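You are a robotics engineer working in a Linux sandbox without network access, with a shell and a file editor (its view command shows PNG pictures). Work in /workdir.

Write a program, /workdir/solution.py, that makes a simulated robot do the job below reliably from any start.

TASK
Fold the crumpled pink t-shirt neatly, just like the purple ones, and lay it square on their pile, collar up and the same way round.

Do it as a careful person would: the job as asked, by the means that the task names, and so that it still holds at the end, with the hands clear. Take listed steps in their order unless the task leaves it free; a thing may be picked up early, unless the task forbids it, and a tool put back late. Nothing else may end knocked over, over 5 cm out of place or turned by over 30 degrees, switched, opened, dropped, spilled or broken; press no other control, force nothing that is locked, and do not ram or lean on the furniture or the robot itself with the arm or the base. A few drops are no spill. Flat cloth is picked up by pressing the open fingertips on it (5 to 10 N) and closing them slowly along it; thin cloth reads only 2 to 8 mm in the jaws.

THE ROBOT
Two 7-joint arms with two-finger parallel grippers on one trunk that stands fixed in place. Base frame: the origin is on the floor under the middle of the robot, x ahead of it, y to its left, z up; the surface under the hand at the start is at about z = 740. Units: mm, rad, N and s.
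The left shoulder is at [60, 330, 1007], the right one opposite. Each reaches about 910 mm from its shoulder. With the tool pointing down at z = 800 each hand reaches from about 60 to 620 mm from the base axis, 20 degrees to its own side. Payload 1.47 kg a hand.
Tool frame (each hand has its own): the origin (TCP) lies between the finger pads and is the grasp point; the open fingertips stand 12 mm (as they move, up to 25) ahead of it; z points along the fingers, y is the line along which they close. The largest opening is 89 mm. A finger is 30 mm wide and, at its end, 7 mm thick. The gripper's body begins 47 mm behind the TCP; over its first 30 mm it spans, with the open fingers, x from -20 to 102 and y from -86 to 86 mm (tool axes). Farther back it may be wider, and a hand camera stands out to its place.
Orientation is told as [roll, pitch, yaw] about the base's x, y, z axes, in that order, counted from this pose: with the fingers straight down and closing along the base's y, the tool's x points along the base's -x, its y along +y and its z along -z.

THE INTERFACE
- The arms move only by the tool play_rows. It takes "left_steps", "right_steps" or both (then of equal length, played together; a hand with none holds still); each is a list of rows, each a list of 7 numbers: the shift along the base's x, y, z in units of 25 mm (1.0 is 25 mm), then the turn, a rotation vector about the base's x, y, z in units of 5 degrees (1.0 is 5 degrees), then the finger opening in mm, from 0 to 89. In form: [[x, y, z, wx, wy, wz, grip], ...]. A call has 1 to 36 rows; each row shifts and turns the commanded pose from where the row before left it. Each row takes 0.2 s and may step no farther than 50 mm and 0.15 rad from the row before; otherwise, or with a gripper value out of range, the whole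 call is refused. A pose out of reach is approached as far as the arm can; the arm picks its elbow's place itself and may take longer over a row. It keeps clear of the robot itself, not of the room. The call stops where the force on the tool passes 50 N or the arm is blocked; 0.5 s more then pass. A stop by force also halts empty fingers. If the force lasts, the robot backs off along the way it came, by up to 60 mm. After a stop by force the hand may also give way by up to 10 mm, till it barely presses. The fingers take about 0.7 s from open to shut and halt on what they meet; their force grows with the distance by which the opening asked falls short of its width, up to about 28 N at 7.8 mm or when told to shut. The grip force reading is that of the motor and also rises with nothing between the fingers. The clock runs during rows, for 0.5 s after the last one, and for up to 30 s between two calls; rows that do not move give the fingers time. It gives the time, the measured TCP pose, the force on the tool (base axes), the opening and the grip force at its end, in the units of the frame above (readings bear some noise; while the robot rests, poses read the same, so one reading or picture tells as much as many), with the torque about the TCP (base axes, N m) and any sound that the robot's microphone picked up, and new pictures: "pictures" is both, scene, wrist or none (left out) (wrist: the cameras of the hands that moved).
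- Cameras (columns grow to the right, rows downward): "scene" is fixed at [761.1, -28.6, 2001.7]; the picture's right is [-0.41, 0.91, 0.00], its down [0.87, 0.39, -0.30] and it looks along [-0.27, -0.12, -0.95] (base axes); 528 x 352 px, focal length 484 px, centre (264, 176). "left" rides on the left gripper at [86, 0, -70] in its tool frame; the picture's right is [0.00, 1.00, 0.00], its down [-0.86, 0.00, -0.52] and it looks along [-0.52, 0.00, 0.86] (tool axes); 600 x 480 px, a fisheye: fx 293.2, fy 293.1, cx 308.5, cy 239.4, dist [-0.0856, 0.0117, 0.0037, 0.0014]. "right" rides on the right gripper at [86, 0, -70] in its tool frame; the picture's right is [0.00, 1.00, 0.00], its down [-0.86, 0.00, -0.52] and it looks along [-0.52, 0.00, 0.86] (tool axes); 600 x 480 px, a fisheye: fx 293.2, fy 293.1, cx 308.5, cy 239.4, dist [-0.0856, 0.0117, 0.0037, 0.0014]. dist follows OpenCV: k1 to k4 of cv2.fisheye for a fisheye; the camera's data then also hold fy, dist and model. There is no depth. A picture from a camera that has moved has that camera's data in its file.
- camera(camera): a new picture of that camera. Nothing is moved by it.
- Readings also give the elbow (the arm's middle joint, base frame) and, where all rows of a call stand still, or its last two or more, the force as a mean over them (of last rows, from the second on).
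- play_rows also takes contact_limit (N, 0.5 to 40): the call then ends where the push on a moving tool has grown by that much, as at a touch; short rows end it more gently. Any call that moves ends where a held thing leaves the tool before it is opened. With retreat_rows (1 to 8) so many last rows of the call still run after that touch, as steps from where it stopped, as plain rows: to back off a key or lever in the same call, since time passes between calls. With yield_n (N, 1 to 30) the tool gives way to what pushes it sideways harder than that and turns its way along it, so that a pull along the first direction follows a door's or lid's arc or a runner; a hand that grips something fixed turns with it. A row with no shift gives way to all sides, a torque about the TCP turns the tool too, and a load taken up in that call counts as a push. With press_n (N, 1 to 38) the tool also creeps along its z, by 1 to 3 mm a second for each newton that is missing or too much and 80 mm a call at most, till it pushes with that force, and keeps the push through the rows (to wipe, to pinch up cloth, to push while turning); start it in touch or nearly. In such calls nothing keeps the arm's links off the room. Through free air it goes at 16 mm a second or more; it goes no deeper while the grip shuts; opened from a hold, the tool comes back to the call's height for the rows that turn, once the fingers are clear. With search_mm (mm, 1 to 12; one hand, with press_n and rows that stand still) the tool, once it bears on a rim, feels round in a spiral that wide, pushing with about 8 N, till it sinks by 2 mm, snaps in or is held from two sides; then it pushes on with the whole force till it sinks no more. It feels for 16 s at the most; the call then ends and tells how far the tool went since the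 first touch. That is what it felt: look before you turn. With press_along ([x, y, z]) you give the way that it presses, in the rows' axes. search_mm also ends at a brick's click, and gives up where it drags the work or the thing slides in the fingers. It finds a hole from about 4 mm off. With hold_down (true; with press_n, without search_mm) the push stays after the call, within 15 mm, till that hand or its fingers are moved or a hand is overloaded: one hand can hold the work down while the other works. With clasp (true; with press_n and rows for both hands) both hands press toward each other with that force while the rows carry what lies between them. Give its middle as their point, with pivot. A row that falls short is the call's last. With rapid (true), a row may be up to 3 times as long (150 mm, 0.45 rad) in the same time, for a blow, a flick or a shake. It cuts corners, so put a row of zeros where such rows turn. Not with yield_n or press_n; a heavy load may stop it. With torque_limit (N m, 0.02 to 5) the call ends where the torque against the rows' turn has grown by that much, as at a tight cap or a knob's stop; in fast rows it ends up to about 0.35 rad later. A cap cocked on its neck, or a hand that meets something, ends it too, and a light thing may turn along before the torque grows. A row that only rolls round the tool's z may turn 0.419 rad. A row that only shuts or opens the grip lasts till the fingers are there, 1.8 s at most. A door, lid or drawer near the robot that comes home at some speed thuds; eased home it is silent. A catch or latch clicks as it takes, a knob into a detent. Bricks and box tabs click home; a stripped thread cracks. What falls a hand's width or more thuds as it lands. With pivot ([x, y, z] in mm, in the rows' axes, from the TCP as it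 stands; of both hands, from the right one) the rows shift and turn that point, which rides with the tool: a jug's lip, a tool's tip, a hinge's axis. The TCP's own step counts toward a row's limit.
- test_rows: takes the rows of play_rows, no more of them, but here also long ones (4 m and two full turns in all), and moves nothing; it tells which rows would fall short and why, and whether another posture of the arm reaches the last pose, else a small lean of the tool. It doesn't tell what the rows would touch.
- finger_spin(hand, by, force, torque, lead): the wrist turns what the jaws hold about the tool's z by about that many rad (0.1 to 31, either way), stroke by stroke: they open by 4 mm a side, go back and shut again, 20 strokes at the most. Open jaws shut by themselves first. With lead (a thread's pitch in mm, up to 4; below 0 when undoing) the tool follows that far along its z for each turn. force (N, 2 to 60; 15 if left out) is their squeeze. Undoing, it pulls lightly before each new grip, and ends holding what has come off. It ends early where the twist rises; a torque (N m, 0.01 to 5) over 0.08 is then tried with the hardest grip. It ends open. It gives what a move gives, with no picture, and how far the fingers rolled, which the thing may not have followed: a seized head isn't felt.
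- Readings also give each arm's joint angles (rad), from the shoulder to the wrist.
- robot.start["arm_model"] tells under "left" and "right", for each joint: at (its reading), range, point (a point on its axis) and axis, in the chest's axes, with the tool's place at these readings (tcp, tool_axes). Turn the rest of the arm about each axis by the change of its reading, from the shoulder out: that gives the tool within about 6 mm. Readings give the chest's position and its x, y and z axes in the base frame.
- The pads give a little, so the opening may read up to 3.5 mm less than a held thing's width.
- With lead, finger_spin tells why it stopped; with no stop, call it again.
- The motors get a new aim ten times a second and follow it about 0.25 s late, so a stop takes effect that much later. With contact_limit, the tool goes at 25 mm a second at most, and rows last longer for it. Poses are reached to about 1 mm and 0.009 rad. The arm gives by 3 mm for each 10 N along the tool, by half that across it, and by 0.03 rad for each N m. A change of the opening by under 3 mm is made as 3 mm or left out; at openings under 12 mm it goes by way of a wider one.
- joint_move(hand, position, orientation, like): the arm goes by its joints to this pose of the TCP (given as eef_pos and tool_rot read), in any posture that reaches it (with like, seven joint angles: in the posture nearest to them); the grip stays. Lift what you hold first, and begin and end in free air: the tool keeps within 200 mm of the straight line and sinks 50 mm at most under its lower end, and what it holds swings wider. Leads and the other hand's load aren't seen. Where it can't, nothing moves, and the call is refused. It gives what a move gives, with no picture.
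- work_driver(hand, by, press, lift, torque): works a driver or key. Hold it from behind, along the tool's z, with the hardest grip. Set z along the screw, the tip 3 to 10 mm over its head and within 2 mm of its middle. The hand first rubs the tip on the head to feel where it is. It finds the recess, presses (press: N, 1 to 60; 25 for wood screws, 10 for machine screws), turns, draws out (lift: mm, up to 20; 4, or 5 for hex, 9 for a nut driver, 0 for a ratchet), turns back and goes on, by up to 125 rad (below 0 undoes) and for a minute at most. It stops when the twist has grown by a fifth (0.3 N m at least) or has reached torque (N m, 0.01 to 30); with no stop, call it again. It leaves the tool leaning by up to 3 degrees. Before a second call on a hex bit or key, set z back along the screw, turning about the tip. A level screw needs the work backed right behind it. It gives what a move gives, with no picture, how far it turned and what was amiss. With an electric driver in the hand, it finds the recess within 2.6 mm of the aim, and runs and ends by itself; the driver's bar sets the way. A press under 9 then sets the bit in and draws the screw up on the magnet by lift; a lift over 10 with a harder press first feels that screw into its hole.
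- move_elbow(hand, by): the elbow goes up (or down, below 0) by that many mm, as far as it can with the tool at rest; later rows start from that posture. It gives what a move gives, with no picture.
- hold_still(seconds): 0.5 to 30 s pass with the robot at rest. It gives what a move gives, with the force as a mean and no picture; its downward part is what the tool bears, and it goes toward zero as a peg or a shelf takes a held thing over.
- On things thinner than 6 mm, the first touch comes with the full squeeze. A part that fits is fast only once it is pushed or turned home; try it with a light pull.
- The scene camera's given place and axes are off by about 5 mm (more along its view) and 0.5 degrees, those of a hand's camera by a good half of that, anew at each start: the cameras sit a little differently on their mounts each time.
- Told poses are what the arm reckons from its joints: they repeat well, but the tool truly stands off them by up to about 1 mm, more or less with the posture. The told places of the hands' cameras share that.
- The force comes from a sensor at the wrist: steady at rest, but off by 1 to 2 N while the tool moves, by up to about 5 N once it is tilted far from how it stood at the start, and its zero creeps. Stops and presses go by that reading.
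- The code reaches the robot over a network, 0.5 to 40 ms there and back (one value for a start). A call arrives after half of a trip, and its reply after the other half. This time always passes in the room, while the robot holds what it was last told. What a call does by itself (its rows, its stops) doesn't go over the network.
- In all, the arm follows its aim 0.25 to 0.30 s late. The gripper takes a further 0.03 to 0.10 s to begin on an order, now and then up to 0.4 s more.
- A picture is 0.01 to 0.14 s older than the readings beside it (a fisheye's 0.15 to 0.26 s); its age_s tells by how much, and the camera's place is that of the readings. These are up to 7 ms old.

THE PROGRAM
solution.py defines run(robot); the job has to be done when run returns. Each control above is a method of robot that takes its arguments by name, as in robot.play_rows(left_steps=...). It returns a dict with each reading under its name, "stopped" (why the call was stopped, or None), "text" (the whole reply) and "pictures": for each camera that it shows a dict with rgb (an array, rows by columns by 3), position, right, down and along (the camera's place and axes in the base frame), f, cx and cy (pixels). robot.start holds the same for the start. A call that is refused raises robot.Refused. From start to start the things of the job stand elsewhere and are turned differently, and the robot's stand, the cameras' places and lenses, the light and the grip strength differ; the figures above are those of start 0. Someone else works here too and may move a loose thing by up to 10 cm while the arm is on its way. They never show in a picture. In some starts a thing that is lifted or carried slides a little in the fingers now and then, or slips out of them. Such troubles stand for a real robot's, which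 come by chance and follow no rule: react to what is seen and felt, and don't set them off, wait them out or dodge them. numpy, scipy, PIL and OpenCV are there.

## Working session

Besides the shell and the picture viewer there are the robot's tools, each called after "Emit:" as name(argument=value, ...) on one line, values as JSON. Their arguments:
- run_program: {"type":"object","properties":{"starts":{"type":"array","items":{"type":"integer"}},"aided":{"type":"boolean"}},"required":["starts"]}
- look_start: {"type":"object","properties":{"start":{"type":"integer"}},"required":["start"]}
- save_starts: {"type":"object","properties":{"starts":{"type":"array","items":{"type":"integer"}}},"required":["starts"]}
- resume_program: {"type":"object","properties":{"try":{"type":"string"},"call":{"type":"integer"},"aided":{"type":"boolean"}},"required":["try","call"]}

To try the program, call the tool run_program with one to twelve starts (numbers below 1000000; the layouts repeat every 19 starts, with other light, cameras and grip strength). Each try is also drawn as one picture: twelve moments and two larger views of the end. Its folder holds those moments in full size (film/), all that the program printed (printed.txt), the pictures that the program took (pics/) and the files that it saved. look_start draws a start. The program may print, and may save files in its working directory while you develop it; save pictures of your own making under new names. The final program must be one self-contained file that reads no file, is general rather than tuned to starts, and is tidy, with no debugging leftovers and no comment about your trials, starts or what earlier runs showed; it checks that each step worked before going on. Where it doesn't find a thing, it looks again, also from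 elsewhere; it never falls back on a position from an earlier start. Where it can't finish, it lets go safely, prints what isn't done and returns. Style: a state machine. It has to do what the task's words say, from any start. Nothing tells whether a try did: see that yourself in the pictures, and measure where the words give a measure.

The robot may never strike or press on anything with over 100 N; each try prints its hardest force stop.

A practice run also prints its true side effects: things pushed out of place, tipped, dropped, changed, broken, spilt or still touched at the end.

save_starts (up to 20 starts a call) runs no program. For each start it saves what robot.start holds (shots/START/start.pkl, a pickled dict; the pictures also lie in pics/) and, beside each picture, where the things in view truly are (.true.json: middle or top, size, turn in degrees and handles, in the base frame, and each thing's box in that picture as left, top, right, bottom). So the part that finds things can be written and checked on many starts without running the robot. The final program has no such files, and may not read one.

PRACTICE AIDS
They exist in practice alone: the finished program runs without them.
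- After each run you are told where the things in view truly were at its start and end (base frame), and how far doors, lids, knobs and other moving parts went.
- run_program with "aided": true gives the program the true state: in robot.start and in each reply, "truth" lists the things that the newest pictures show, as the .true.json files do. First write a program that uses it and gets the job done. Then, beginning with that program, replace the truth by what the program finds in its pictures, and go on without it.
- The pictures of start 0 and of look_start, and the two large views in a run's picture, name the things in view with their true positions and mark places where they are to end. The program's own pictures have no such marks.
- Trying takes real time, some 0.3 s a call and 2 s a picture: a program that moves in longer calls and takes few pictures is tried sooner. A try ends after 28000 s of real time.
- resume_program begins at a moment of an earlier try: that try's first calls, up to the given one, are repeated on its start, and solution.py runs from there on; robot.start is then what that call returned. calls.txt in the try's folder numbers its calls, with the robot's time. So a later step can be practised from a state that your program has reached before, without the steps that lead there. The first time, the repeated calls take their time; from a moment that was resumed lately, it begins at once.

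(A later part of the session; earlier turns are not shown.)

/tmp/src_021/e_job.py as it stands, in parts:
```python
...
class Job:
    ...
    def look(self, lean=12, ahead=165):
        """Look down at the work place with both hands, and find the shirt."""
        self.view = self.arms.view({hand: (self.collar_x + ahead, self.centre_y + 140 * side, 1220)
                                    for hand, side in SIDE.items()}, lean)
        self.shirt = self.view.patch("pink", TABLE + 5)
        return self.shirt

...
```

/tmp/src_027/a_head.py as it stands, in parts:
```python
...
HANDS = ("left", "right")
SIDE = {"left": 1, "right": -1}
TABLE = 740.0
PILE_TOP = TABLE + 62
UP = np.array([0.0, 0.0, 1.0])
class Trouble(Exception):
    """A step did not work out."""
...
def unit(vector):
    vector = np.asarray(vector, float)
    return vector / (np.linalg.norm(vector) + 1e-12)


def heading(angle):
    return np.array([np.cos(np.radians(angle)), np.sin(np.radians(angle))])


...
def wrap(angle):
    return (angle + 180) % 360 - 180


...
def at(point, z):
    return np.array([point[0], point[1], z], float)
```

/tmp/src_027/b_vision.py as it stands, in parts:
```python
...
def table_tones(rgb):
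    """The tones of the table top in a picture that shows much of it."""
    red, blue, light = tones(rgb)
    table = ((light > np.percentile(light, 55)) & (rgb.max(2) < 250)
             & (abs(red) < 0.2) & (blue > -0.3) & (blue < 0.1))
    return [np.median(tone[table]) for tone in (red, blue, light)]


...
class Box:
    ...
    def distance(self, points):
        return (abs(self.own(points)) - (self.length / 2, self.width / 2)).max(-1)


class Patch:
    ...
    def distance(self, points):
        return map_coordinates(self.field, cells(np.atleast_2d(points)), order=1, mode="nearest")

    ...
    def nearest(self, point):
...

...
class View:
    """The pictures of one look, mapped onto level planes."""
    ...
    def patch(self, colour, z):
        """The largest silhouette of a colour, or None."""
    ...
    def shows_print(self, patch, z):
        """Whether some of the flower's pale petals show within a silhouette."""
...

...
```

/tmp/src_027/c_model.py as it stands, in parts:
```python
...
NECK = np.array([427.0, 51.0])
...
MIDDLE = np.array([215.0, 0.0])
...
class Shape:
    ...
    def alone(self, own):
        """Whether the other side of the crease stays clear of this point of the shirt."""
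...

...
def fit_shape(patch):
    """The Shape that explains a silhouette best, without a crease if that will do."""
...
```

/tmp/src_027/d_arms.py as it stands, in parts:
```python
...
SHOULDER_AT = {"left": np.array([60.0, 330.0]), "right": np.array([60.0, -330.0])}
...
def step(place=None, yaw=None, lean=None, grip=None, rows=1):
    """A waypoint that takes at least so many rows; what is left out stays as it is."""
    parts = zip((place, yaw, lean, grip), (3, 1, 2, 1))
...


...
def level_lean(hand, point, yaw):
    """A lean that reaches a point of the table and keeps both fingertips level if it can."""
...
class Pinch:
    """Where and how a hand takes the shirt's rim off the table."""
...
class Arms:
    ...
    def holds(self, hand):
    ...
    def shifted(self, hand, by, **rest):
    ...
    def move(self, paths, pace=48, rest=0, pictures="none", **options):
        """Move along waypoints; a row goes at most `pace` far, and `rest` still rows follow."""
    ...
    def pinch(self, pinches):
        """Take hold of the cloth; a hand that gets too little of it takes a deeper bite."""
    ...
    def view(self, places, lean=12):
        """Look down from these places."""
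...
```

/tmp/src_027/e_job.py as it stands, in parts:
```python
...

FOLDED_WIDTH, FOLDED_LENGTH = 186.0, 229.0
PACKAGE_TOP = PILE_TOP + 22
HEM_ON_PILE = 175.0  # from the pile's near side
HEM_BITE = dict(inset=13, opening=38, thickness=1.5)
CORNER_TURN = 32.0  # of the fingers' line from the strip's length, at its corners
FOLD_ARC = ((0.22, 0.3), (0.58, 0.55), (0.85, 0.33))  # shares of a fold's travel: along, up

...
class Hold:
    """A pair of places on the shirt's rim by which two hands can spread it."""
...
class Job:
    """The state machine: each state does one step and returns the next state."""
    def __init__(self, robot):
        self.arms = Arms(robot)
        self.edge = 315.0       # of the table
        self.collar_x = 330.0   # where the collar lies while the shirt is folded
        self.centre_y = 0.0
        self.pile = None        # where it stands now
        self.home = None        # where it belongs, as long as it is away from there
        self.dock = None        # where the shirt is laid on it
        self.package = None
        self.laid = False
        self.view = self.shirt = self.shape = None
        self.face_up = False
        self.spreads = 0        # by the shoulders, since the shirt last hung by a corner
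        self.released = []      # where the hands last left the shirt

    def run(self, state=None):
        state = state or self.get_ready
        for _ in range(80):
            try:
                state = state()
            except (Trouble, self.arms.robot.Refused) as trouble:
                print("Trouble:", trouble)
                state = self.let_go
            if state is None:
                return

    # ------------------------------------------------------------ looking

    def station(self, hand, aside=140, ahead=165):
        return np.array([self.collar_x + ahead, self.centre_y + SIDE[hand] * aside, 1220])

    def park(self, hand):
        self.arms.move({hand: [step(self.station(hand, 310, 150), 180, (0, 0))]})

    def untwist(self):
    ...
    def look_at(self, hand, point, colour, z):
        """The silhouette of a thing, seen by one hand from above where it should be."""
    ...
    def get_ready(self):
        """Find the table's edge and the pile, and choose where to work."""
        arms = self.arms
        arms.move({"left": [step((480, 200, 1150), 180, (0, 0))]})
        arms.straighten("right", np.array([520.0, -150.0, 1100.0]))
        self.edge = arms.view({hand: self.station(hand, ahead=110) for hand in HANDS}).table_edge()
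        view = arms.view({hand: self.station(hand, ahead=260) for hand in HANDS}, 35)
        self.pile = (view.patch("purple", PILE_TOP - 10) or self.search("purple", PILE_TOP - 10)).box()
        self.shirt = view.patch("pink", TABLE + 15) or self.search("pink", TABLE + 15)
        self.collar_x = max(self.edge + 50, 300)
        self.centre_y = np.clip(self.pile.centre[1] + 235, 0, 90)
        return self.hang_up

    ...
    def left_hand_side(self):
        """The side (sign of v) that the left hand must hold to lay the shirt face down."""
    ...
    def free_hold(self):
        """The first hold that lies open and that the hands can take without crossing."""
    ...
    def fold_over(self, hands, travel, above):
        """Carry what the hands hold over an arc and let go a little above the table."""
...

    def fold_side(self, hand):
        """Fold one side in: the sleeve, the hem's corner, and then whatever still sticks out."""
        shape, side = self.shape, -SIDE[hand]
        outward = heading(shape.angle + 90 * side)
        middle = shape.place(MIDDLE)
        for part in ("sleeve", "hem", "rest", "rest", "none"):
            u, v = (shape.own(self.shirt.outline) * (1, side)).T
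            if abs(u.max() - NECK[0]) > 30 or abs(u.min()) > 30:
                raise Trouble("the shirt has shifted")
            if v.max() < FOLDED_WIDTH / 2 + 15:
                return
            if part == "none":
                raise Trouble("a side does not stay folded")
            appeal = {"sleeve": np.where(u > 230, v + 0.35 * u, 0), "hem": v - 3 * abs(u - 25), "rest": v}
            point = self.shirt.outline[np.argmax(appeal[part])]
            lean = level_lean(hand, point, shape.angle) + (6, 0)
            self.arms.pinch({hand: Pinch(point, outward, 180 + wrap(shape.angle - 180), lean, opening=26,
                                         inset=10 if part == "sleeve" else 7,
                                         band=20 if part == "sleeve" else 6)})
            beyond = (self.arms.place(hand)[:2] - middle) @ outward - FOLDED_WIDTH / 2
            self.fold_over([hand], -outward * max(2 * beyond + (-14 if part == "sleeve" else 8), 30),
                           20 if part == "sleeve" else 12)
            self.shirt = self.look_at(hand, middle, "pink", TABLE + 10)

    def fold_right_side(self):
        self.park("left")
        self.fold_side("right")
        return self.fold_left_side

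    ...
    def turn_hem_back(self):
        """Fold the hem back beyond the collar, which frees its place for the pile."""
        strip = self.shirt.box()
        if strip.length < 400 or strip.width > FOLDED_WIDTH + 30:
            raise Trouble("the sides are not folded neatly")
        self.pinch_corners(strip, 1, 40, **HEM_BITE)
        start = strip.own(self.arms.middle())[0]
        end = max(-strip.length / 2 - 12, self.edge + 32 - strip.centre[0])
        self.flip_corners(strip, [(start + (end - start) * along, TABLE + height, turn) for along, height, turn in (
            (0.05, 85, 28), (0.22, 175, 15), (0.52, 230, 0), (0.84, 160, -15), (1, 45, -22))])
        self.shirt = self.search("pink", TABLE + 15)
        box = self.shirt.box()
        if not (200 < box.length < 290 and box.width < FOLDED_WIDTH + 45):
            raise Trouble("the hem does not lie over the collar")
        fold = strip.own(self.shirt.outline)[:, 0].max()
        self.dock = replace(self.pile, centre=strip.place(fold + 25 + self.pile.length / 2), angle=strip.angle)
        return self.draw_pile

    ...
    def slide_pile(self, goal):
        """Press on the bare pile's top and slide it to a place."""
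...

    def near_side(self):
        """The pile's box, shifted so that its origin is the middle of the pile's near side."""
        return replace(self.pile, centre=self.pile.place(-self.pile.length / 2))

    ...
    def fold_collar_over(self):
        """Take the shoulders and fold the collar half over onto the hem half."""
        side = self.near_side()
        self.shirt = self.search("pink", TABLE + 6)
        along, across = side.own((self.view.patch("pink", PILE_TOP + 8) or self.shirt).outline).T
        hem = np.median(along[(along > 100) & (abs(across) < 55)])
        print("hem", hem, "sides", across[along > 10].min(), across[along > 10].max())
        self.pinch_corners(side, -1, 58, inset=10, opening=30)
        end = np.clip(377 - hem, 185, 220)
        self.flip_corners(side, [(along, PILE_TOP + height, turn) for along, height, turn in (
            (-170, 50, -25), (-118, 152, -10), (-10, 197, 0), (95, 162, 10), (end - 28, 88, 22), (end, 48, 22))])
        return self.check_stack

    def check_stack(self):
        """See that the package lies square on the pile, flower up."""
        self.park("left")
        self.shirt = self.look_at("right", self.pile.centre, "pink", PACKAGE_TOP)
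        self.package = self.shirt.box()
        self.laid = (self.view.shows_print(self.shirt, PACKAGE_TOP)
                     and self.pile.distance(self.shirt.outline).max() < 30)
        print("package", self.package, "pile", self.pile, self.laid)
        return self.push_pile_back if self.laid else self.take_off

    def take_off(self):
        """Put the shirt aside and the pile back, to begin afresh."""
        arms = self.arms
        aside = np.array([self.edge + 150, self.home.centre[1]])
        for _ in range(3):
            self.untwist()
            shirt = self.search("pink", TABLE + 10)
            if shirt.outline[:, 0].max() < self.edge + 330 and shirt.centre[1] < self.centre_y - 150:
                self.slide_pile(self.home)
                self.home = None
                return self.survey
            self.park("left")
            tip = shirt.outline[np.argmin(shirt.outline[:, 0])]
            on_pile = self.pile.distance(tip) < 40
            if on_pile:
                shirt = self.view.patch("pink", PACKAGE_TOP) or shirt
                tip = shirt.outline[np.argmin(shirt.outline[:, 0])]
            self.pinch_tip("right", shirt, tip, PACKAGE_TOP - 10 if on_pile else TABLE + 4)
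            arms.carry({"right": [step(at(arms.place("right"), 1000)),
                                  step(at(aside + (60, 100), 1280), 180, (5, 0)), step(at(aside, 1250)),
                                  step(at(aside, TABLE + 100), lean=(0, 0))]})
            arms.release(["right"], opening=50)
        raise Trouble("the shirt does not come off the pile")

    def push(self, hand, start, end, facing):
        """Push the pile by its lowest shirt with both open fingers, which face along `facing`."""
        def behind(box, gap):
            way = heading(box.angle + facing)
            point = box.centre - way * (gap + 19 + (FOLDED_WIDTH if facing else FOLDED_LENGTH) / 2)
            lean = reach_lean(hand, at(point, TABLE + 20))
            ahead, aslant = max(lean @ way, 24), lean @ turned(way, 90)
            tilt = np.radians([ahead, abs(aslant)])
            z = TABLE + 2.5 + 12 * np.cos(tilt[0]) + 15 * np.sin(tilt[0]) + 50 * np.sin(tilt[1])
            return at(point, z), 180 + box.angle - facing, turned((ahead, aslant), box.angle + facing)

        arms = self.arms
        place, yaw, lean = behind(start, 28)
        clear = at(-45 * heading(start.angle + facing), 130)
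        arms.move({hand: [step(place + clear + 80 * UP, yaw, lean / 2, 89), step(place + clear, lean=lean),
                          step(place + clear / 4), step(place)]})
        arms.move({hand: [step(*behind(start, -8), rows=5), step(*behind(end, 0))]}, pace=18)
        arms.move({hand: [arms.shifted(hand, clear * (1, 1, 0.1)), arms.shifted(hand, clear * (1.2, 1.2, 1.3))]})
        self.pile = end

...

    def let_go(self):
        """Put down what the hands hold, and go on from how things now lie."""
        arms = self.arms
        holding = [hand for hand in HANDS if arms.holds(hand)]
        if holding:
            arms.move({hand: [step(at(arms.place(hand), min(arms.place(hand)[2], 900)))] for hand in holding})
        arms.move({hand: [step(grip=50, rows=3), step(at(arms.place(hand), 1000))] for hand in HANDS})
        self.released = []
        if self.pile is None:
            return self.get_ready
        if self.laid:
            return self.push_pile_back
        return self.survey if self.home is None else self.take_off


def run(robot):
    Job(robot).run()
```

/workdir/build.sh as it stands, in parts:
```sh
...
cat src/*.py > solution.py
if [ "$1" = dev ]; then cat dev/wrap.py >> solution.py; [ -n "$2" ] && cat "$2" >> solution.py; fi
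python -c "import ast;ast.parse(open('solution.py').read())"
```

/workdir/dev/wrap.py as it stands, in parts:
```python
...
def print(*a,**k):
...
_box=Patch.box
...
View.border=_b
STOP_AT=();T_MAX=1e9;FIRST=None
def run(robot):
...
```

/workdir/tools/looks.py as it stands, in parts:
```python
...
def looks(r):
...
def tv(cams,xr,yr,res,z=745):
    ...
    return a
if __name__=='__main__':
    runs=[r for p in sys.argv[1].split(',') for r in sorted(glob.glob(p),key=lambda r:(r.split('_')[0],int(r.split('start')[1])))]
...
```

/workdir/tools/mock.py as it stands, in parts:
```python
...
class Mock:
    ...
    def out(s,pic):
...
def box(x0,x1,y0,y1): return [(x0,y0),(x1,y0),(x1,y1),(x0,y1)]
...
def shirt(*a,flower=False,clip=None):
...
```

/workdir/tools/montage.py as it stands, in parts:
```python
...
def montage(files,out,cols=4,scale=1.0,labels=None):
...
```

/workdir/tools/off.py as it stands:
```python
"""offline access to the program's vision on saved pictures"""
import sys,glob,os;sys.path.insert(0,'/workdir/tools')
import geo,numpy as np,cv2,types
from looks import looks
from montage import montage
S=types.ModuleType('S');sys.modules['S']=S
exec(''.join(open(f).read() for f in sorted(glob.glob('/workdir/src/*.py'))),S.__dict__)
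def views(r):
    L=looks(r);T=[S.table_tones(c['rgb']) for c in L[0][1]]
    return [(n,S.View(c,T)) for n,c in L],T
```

View /workdir/view/m.png

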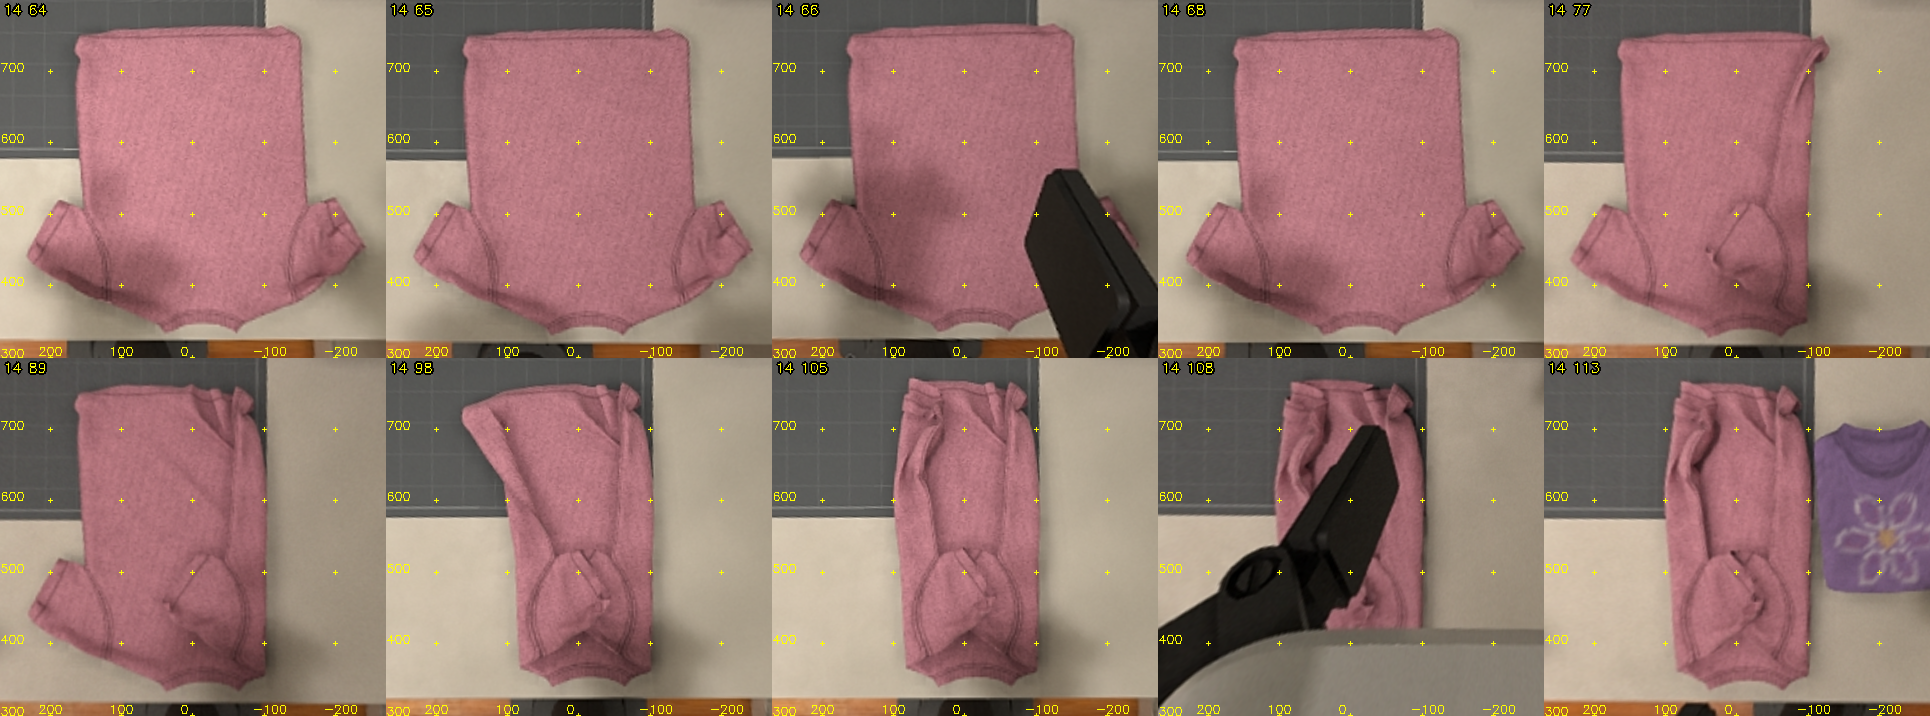

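```bash
cd /workdir; python - <<'E'
import re
p='src/e_job.py';s=open(p).read()
def sub(a,b,n=1):
    global s
    assert s.count(a)>=1,a
    s=s.replace(a,b) if n==0 else s.replace(a,b,n)
def between(a,b,new):
    global s
    i=s.index(a);j=s.index(b,i);s=s[:i]+new+s[j:]

sub('FOLDED_WIDTH, FOLDED_LENGTH = 186.0, 229.0\nPACKAGE_TOP = PILE_TOP + 22\n',
    'FOLDED = np.array([228.0, 188.0])  # the length and width of the shirts on the pile\nPACKAGE_TOP = PILE_TOP + 16\n'
    'SIDE_CREASES = {"hem": 78, "sleeve": 90, "rest": 80}  # from the middle line; the sides give a little later\n')
sub('self.collar_x = max(self.edge + 50, 300)','self.collar_x = max(self.edge + 30, 300)')

between('    def fold_side(self, hand):','    def fold_right_side','''    def fold_side(self, hand):
        """Fold one side in: the hem's corner, the sleeve, and then whatever still sticks out."""
        shape, side = self.shape, -SIDE[hand]
        outward = heading(shape.angle + 90 * side)
        middle = shape.place(MIDDLE)
        for part in ("hem", "sleeve", "rest", "rest", "none"):
            u, v = (shape.own(self.shirt.outline) * (1, side)).T
            if abs(u.max() - NECK[0]) > 30 or abs(u.min()) > 30:
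                raise Trouble("the shirt has shifted")
            if v.max() < FOLDED[1] / 2 + 10:
                return
            if part == "none":
                raise Trouble("a side does not stay folded")
            appeal = {"hem": v - 3 * abs(u - 25), "sleeve": np.where(u > 215, v + 0.35 * u, 0), "rest": v}
            point = self.shirt.outline[np.argmax(appeal[part])]
            lean = level_lean(hand, point, shape.angle) + (np.interp(point[0], (420, 520), (0, 6)), 0)
            self.arms.pinch({hand: Pinch(point, outward, 180 + wrap(shape.angle - 180), lean, opening=26,
                                         inset=10 if part == "sleeve" else 7,
                                         band=20 if part == "sleeve" else 6)})
            beyond = (self.arms.place(hand)[:2] - middle) @ outward - SIDE_CREASES[part]
            self.fold_over([hand], -outward * max(2 * beyond, 30), 20 if part == "sleeve" else 12)
            self.shirt = self.look_at(hand, middle, "pink", TABLE + 10)

''')
sub('strip.width > FOLDED_WIDTH + 30','strip.width > FOLDED[1] + 22')
sub('box.width < FOLDED_WIDTH + 45','box.width < FOLDED[1] + 40')
between('        fold = strip.own(self.shirt.outline)[:, 0].max()','    def near_side','''        along, across = strip.own(self.shirt.outline).T
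        at_fold = across[along > along.max() - 70]
        self.dock = replace(self.pile, angle=strip.angle, centre=strip.place(
            along.max() + 22 + self.pile.length / 2, (at_fold.min() + at_fold.max()) / 2))
        return self.draw_pile

    # ------------------------------------------------------------ stacking

    def slide(self, goal):
        """Press on the pile's top with open fingers and slide it to a place."""
        arms, pile, z = self.arms, self.pile, PILE_TOP + 30
        spot = min(0, 885 - max(pile.centre[0], goal.centre[0]))
        start = pile.place(spot)
        way = goal.place(spot) - start
        way = 1.02 * way + 3 * unit(way)  # the pile lags a little behind the hand
        leans = [(np.interp(np.linalg.norm(place - SHOULDER_AT["right"]), (680, 830), (35, 55)), 0)
                 for place in (start, start + way)]
        arms.move({"right": [step(at(start - (40, 0), PILE_TOP + 140), 180 + pile.angle, leans[0], 80),
                             step(at(start, PILE_TOP + 65)), step(at(start, z), rows=3)]})
        arms.move({"right": [step(rows=6), step(at(start + way / 30, z), rows=2),
                             step(at(start + way / 4, z), rows=min(6, np.linalg.norm(way) / 20)),
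                             step(at(start + way, z), 180 + goal.angle, leans[1], rows=4)]},
                  pace=16, press_n=9, press_along=[0, 0, -1])
        arms.move({"right": [arms.shifted("right", 80 * UP, rows=3)]})
        self.pile = goal

    def bring_pile(self, goal, tolerance, look):
        """Slide the pile until `look` finds it at a place; less will do with every slide."""
        for slides in range(6):
            self.untwist()
            self.park("left")
            look()
            along, across = abs(goal.own(self.pile.centre))
            if max(along / 2, across, 2.5 * abs(goal.angle - self.pile.angle)) < tolerance + 2 * slides:
                return
            self.home = self.home or self.pile
            self.slide(goal)
        raise Trouble("the pile does not come along")

    def draw_pile(self):
        """Bring the pile right behind the folded shirt, where both hands reach it."""
        self.bring_pile(self.dock, 4, self.look_at_pile)
        return self.lay_hem_on_pile

''')
sub('''        print("hem", hem, "sides", across[along > 10].min(), across[along > 10].max())\n''','')
between('    def check_stack(self):','    def take_off','''    def check_stack(self):
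        """See that the package lies square on the pile, flower up."""
        self.park("left")
        self.shirt = self.look_at("right", self.pile.centre, "pink", PACKAGE_TOP)
        own = self.pile.own(self.shirt.outline)
        overhangs = np.array([own.max(0), -own.min(0)]) - FOLDED / 2
        self.package = self.shirt.box()
        self.neat = (self.view.shows_print(self.shirt, PACKAGE_TOP)
                     and -22 < overhangs.min() and overhangs.max() < 16
                     and abs(overhangs.sum(0)).max() < 22
                     and self.shirt.area > 0.84 * self.package.length * self.package.width)
        self.lays += 1
        self.laid = self.neat or self.lays == MOST_LAYS
        return self.return_pile if self.laid else self.take_off

''')
sub('''                self.slide_pile(self.home)
''','''                self.bring_pile(self.home, 12, self.look_at_pile)
''')
between('    def push(self, hand, start, end, facing):','    def let_go','''    def look_at_stack(self):
        """Follow the pile by the package that covers it."""
        package = self.look_at("right", self.pile.centre, "pink", PACKAGE_TOP).box()
        self.pile = replace(self.pile, centre=package.centre + self.under_package)

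    def return_pile(self):
        """Slide the pile, with the shirt on it, back to where it stood."""
        self.bring_pile(self.home, 16, self.look_at_stack)
        self.home = None
        return self.finish

    def finish(self):
        self.park("right")
        if not self.neat:
            print("Not done: the shirt lies on the pile, but not as neatly as the others.")

    def give_up(self):
        """Let go, leave the pile in its place if that can be done, and tell what is left."""
        try:
            self.open_hands()
            if self.home is not None:
                self.bring_pile(self.home, 16, self.look_at_stack if self.laid else self.look_at_pile)
                self.home = None
        except (Trouble, Hopeless, self.arms.robot.Refused) as trouble:
            print("Trouble:", trouble)
        if not self.neat:
            print("Not done: the pink shirt does not lie neatly folded on the pile.")
        if self.home is not None:
            print("Not done: the pile is not back in its place.")

    def open_hands(self):
        arms = self.arms
        holding = [hand for hand in HANDS if arms.holds(hand)]
        if holding:
            arms.move({hand: [step(at(arms.place(hand), min(arms.place(hand)[2], 900)))] for hand in holding})
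        arms.move({hand: [step(grip=50, rows=3), step(at(arms.place(hand), 1000))] for hand in HANDS})

''')
between('    def let_go(self):','def run(robot):','''    def let_go(self):
        """Put down what the hands hold, and go on from how things now lie."""
        self.open_hands()
        self.released = []
        if self.pile is None:
            return self.get_ready
        if self.laid:
            return self.return_pile
        return self.survey if self.home is None else self.take_off


''')
sub('''        self.package = None
        self.laid = False
''','''        self.under_package = None  # the pile's middle, from that of the package on it
        self.lays = 0
        self.laid = self.neat = False
''')
sub('''        self.package = self.shirt.box()
        self.neat''','''        package = self.shirt.box()
        self.under_package = self.pile.centre - package.centre
        self.neat''')
sub('0.84 * self.package.length * self.package.width','0.84 * package.length * package.width')
between('    def run(self, state=None):','    # ------------------------------------------------------------ looking','''    def run(self, state=None):
        state = state or self.get_ready
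        for _ in range(MOST_STEPS):
            try:
                state = state()
            except (Trouble, self.arms.robot.Refused) as trouble:
                print("Trouble:", trouble)
                state = self.let_go
            except Hopeless as reason:
                print("Trouble:", reason)
                break
            if state is None:
                return
        self.give_up()

''')
sub('FOLD_ARC = ','MOST_STEPS, MOST_LAYS = 150, 4\nFOLD_ARC = ')
open(p,'w').write(s)
p='dev/wrap.py';s=open(p).read()
sub('push_pile_back','return_pile give_up')
sub('STOP_AT=();','''_cs=Job.check_stack
def _check(self):
    r=_cs(self);own=self.pile.own(self.shirt.outline);b=_box(self.shirt)
    print('   CHECK far,left / near,right',np.round(np.array([own.max(0),-own.min(0)])-FOLDED/2).tolist(),'fill',round(self.shirt.area/b.length/b.width,3),'neat',self.neat);return r
Job.check_stack=_check
STOP_AT=();''')
open(p,'w').write(s)
E
grep -n "FOLDED_" src/*.py; cat /tmp/b1.py; cat tools/mock.py | head -60
```

```text
def setup(job):
    a=job.arms
    job.edge=a.view({h:job.station(h,ahead=110) for h in HANDS}).table_edge()
    v=a.view({h:job.station(h,ahead=260) for h in HANDS},35)
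    job.pile=v.patch("purple",PILE_TOP-10).box()
    job.shirt=job.search('pink',TABLE+5);job.shape=fit_shape(job.shirt)
    job.collar_x=job.shape.x-215;job.centre_y=job.shape.y
    job.dock=np.array([590,job.centre_y-210])
def FIRST(job):
    setup(job)
    return job.fold_right_side
def fold_in_half(self): return self.draw_pile
def lay_on_pile(self):
    arms,pile=self.arms,self.pile
    self.shirt=self.search("pink",TABLE+10);strip=self.shirt.box()
    arms.move({hand:[step(self.station(hand,170,100)-200*UP,180+90*side,(0,0))] for hand,side in SIDE.items()})
    arms.pinch(self.end_pinches(strip,-1,17,(0,15),inset=9,opening=32,force=8,level=TABLE+6,thickness=2.5))
    held={hand:strip.own(arms.place(hand)[:2]) for hand in HANDS}
    def paths(box,stations):
        out={}
        for hand,side in SIDE.items():
            out[hand]=[]
            for along,z in stations:
                p=at(box.place(along,held[hand][1]),z);l=reach_lean(hand,p)
                if -side*l[1]<15: l=np.array([l[0],-15*side])
                out[hand].append(step(p,180+box.angle+90*side,l))
        return out
    s=held['left'][0];near=-FOLDED_LENGTH/2
    arms.carry(paths(strip,[(s+15,820),(s+80,950),(s+170,1080),(s+240,1170),(s+260,1215)]),pace=35,rest=2,pictures='both')
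    arms.carry(paths(pile,[(near+195,1215)]),pace=25,rest=3,pictures='both')
    arms.carry(paths(pile,[(near+180,1180),(near+110,1110),(near-10,1000)]),pace=25,rest=1,pictures='both')
    arms.carry(paths(pile,[(near+30,985),(near+120,920),(near+190,850)]),pace=25,pictures='both')
    arms.release(HANDS,opening=26)
    return self.check_stack
Job.fold_in_half=fold_in_half;Job.lay_on_pile=lay_on_pile
STOP_AT=('return_pile','take_off','let_go')
"""Kinematics-free mock with a drawn shirt: catches plain errors only."""
import sys,os,pickle,copy; sys.path.insert(0,'/workdir/tools')
import numpy as np, geo, cv2
from scipy.spatial.transform import Rotation as Rot
class Refused(Exception): pass
CAM=geo.load_pic('/workdir/runs/012_start2/pics/069_left.png')
UV=np.dstack(np.meshgrid(np.arange(600),np.arange(480)))
RAYS=geo.ray({**CAM,'right':[1,0,0],'down':[0,1,0],'along':[0,0,1]},UV)
class Mock:
    Refused=Refused
    def __init__(s,scenes):
        s.start=pickle.load(open('/workdir/shots/2/start.pkl','rb'));s.r={k:v for k,v in s.start.items() if k not in('pictures','truth')};s.scenes=list(scenes);s.r['text']='';s.r['stopped']=None
    def pic(s,h):
        R=Rot.from_euler('xyz',s.r[h+'_tool_rot']).as_matrix()@np.diag([-1.,1,-1]);c=dict(CAM)
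        A=np.array([[0,1,0],[-0.857,0,-0.515],[-0.515,0,0.857]])@R.T;c['right'],c['down'],c['along']=A;c['position']=np.array(s.r[h+'_eef_pos'])+R@[86,0,-70]
        d=RAYS@A;im=np.zeros((480,600,3),np.uint8)
        def plane(z): return (c['position']+d*((z-c['position'][2])/np.minimum(d[...,2],-1e-3))[...,None])[...,:2]
        P=plane(742);im[:]=(150,150,150);im[P[...,0]<315]=(150,90,40)
        for poly,z,col in s.scenes[0]:
            M=np.zeros((1400,1400),np.uint8)
            for q in poly: cv2.fillPoly(M,[np.round(np.array(q)[:,::-1]+(700,0)).astype(np.int32)],1)
            P=plane(z).astype(np.float32);im[cv2.remap(M,P[...,1]+700,P[...,0],0)>0]=col
        c['rgb']=im;return c
    def out(s,pic):
        r=copy.deepcopy(s.r);r['pictures']={h:s.pic(h) for h in('left','right')} if pic!='none' else {}
        return r
    def play_rows(s,pictures='none',**kw):
        n=None;opened=False
        for h in('left','right'):
            rows=kw.get(h+'_steps')
            if rows is None: continue
            assert 1<=len(rows)<=36 and n in(None,len(rows));n=len(rows)
            for r in rows:
                assert all(type(v) is float and np.isfinite(v) for v in r),r
                k=3 if kw.get('rapid') else 1
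                assert np.linalg.norm(r[:3])*25<=50*k and np.radians(np.linalg.norm(r[3:6])*5)<=0.15*k,r
                s.r[h+'_eef_pos']=(np.array(s.r[h+'_eef_pos'])+25*np.array(r[:3])).tolist()
                s.r[h+'_tool_rot']=(Rot.from_rotvec(np.array(r[3:6])*5,degrees=True)*Rot.from_euler('xyz',s.r[h+'_tool_rot'])).as_euler('xyz').tolist()
                opened|=s.r[h+'_grip_width']==5 and r[6]>5;s.r[h+'_grip_width']=max(r[6],5.0)
        if opened and len(s.scenes)>1: s.scenes.pop(0)
        d=np.subtract(s.r['left_eef_pos'],s.r['right_eef_pos']);d/=np.linalg.norm(d)
        s.r['t']+=0.2*n+0.5;s.r['right_contact_force']=d.round(1).tolist();s.r['left_contact_force']=(-d).round(1).tolist()
        return s.out(pictures)
    def joint_move(s,hand,position,orientation,like):
        s.r[hand+'_eef_pos']=position;s.r[hand+'_tool_rot']=orientation;s.r['t']+=2
        return s.out('none')
    def test_rows(s,**kw): return {'text':'every row is in reach','stopped':None}
os.chdir('/tmp');ns={};exec(open('/workdir/solution.py').read(),ns)
PINK=(170,116,139);PURPLE=(105,90,133);YELLOW=(190,140,70)
def box(x0,x1,y0,y1): return [(x0,y0),(x1,y0),(x1,y1),(x0,y1)]
def pile(x=941,y=-194): return [([box(x-110,x+110,y-90,y+90)],802,PURPLE),([box(x-52,x-32,y-10,y+10)],802,YELLOW)]
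def petals(f,z): return [([box(f[0]+d-2,f[0]+d+2,f[1]-30,f[1]+30) for d in(-30,0,30)],z,(200,195,200))]
def shirt(*a,flower=False,clip=None):
    s=ns['Shape'](*a);O=ns['FLAT'].outline-ns['PATTERN_OFFSET'];b=s.beyond(O)>0
    if clip: O=np.c_[O[:,0],np.clip(O[:,1],*[np.interp(O[:,0],(0,300),c) for c in clip])]
    return [([s.place(O[k]) for k in(b,~b) if k.any()],744,PINK)]+petals(s.place(ns['FLOWER']),745)*flower
def go(scenes):
    ns['run'](Mock(scenes));print(open('/tmp/log.txt').read())
_play=Mock.play_rows
def play(s,**kw):
```

```bash
cd /workdir; cat > tools/decide.py <<'E'
"""decide.py run:look,... : draws the fit and the chosen hold of saved looks"""
import sys;sys.path.insert(0,'/workdir/tools')
from off import *
from looks import tv
from multiprocessing import Pool
def one(spec):
    r,n=spec.split(':');run='/workdir/runs/'+r.replace('s','_start')
    L=looks(run);T=[S.table_tones(c['rgb']) for c in L[0][1]]
    cams=dict(L)[n];view=S.View(cams,T)
    job=S.Job.__new__(S.Job);job.view=view;job.shirt=view.patch('pink',S.TABLE+5);job.shape=sh=S.fit_shape(job.shirt)
    job.face_up=view.shows_print(job.shirt,S.TABLE+5)
    xr,yr,res=(230,860),(-320,400),float(os.environ.get('RES',2))
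    im=tv(cams,xr,yr,res)
    px=lambda p:(int((yr[1]-p[1])/res),int((xr[1]-p[0])/res))
    for p in sh.place(S.FLAT_OUTLINE): cv2.circle(im,px(p),1,(0,255,0),-1)
    txt=[]
    for h in list(S.HOLDS)+[S.Hold(S.NECK,None)]:
        for m in (1,-1):
            o=h.point*(1,m);txt.append(f"{job.shirt.distance(sh.place(o))[0]:.0f}{'a' if sh.alone(o) else ''}{'c' if abs(sh.beyond(o))<25 else ''}")
    ch=job.choose_hold() if hasattr(job,'choose_hold') else (job.free_hold(),job.left_hand_side())
    if ch and ch[0]:
        for m,c in((1,(255,0,0)),(-1,(0,0,255))): cv2.circle(im,px(job.shirt.nearest(sh.place(ch[0].point*(1,m*ch[1])))),5,c,2)
    print(spec,np.round([sh.angle%360,sh.crease_angle%360,sh.crease_offset,sh.misfit,sh.body_misfit,sh.sleeve_misfit],1).tolist(),'up',job.face_up,' '.join(txt),'->',ch and ch[0] and (ch[0].point.tolist(),ch[1]),flush=True)
    return im
if __name__=='__main__':
    specs=sys.argv[1].split(',')
    with Pool(4) as p: ims=p.map(one,specs)
    montage(ims,'/workdir/view/m.png',int(os.environ.get('COLS',5)),1,specs)
E
nproc; time python tools/decide.py 022s2:043,022s8:043,022s3:029,022s7:035,022s16:030,022s2:090,022s8:092,022s2:067,022s3:054,022s16:056,022s2:030,022s5:029,022s7:062,022s8:030,022s6:045
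```

```text
2
022s8:043 [176.3, 0.0, 400.0, 7.4, 37.3, 48.7] up False 7a -1a 8a 7a 37a 3a 20a 17a -> None
022s3:029 [316.3, 42.4, -14.7, 3.9, 31.2, 18.7] up False -0 -10c 1a -13 6a 8 -0a -1a -> None
022s2:043 [180.3, 108.2, 115.2, 6.5, 42.2, 17.8] up False -14c -7a -2a -1a -46 6a 3a 2a -> ([367.0, 165.0], -1)
022s7:035 [228.9, 132.1, 52.0, 2.0, 17.6, 6.1] up False -12 -4a -2 1a -35 22ac -0a -1a -> None
022s16:030 [224.4, 135.8, 19.4, 3.7, 19.7, 26.2] up False -7c -1 -9 1a -4 -5a 0a -1a -> None
022s8:092 [117.7, 241.4, -42.5, 0.9, 9.8, 5.5] up False -19 -1a -29 6a 2c -0a -52 -7c -> None
022s2:090 [63.8, 296.7, 53.1, 1.5, 7.4, 8.4] up False -8a -32 -3a -52 3a 6c 6c -50 -> None
022s2:067 [6.7, 352.5, 65.6, 2.0, 15.4, 12.7] up False 2 -22 -12 -68 15a -0a -70 -129 -> None
022s3:054 [5.9, 348.4, 121.6, 5.6, 25.0, 26.5] up False 26c -42 -10 -75 1a 26a -75 -105 -> None
022s16:056 [224.4, 128.4, 94.7, 3.2, 11.3, 30.0] up True 9a -6a 8a -2a -60 8a -2a -1a -> None
022s2:030 [225.6, 134.7, 27.5, 3.4, 18.3, 21.1] up False -15c -3a -14 3a -27 4c 1a 4a -> ([367.0, 165.0], -1)
022s5:029 [233.1, 129.5, 46.8, 3.8, 42.9, 15.1] up False -3c -4a -3 -0a -21 47a -0a 2a -> ([367.0, 165.0], -1)
022s6:045 [185.6, 0.0, 400.0, 7.6, 39.7, 29.6] up False 22a 2a 14a 6a 39a 31a 3a 7a -> ([394.0, 120.0], -1)
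022s7:062 [317.6, 43.2, -39.9, 2.3, 7.5, 32.6] up False -2a -18 2a -9a 1c -46 1a -0a -> ([394.0, 120.0], 1)
022s8:030 [223.5, 136.6, 26.4, 3.7, 18.8, 20.8] up False -17c -3a -4 2a -19 -3ac 2a 2a -> ([367.0, 165.0], -1)
real	0m15.171s
user	0m20.682s
sys	0m1.378s
```

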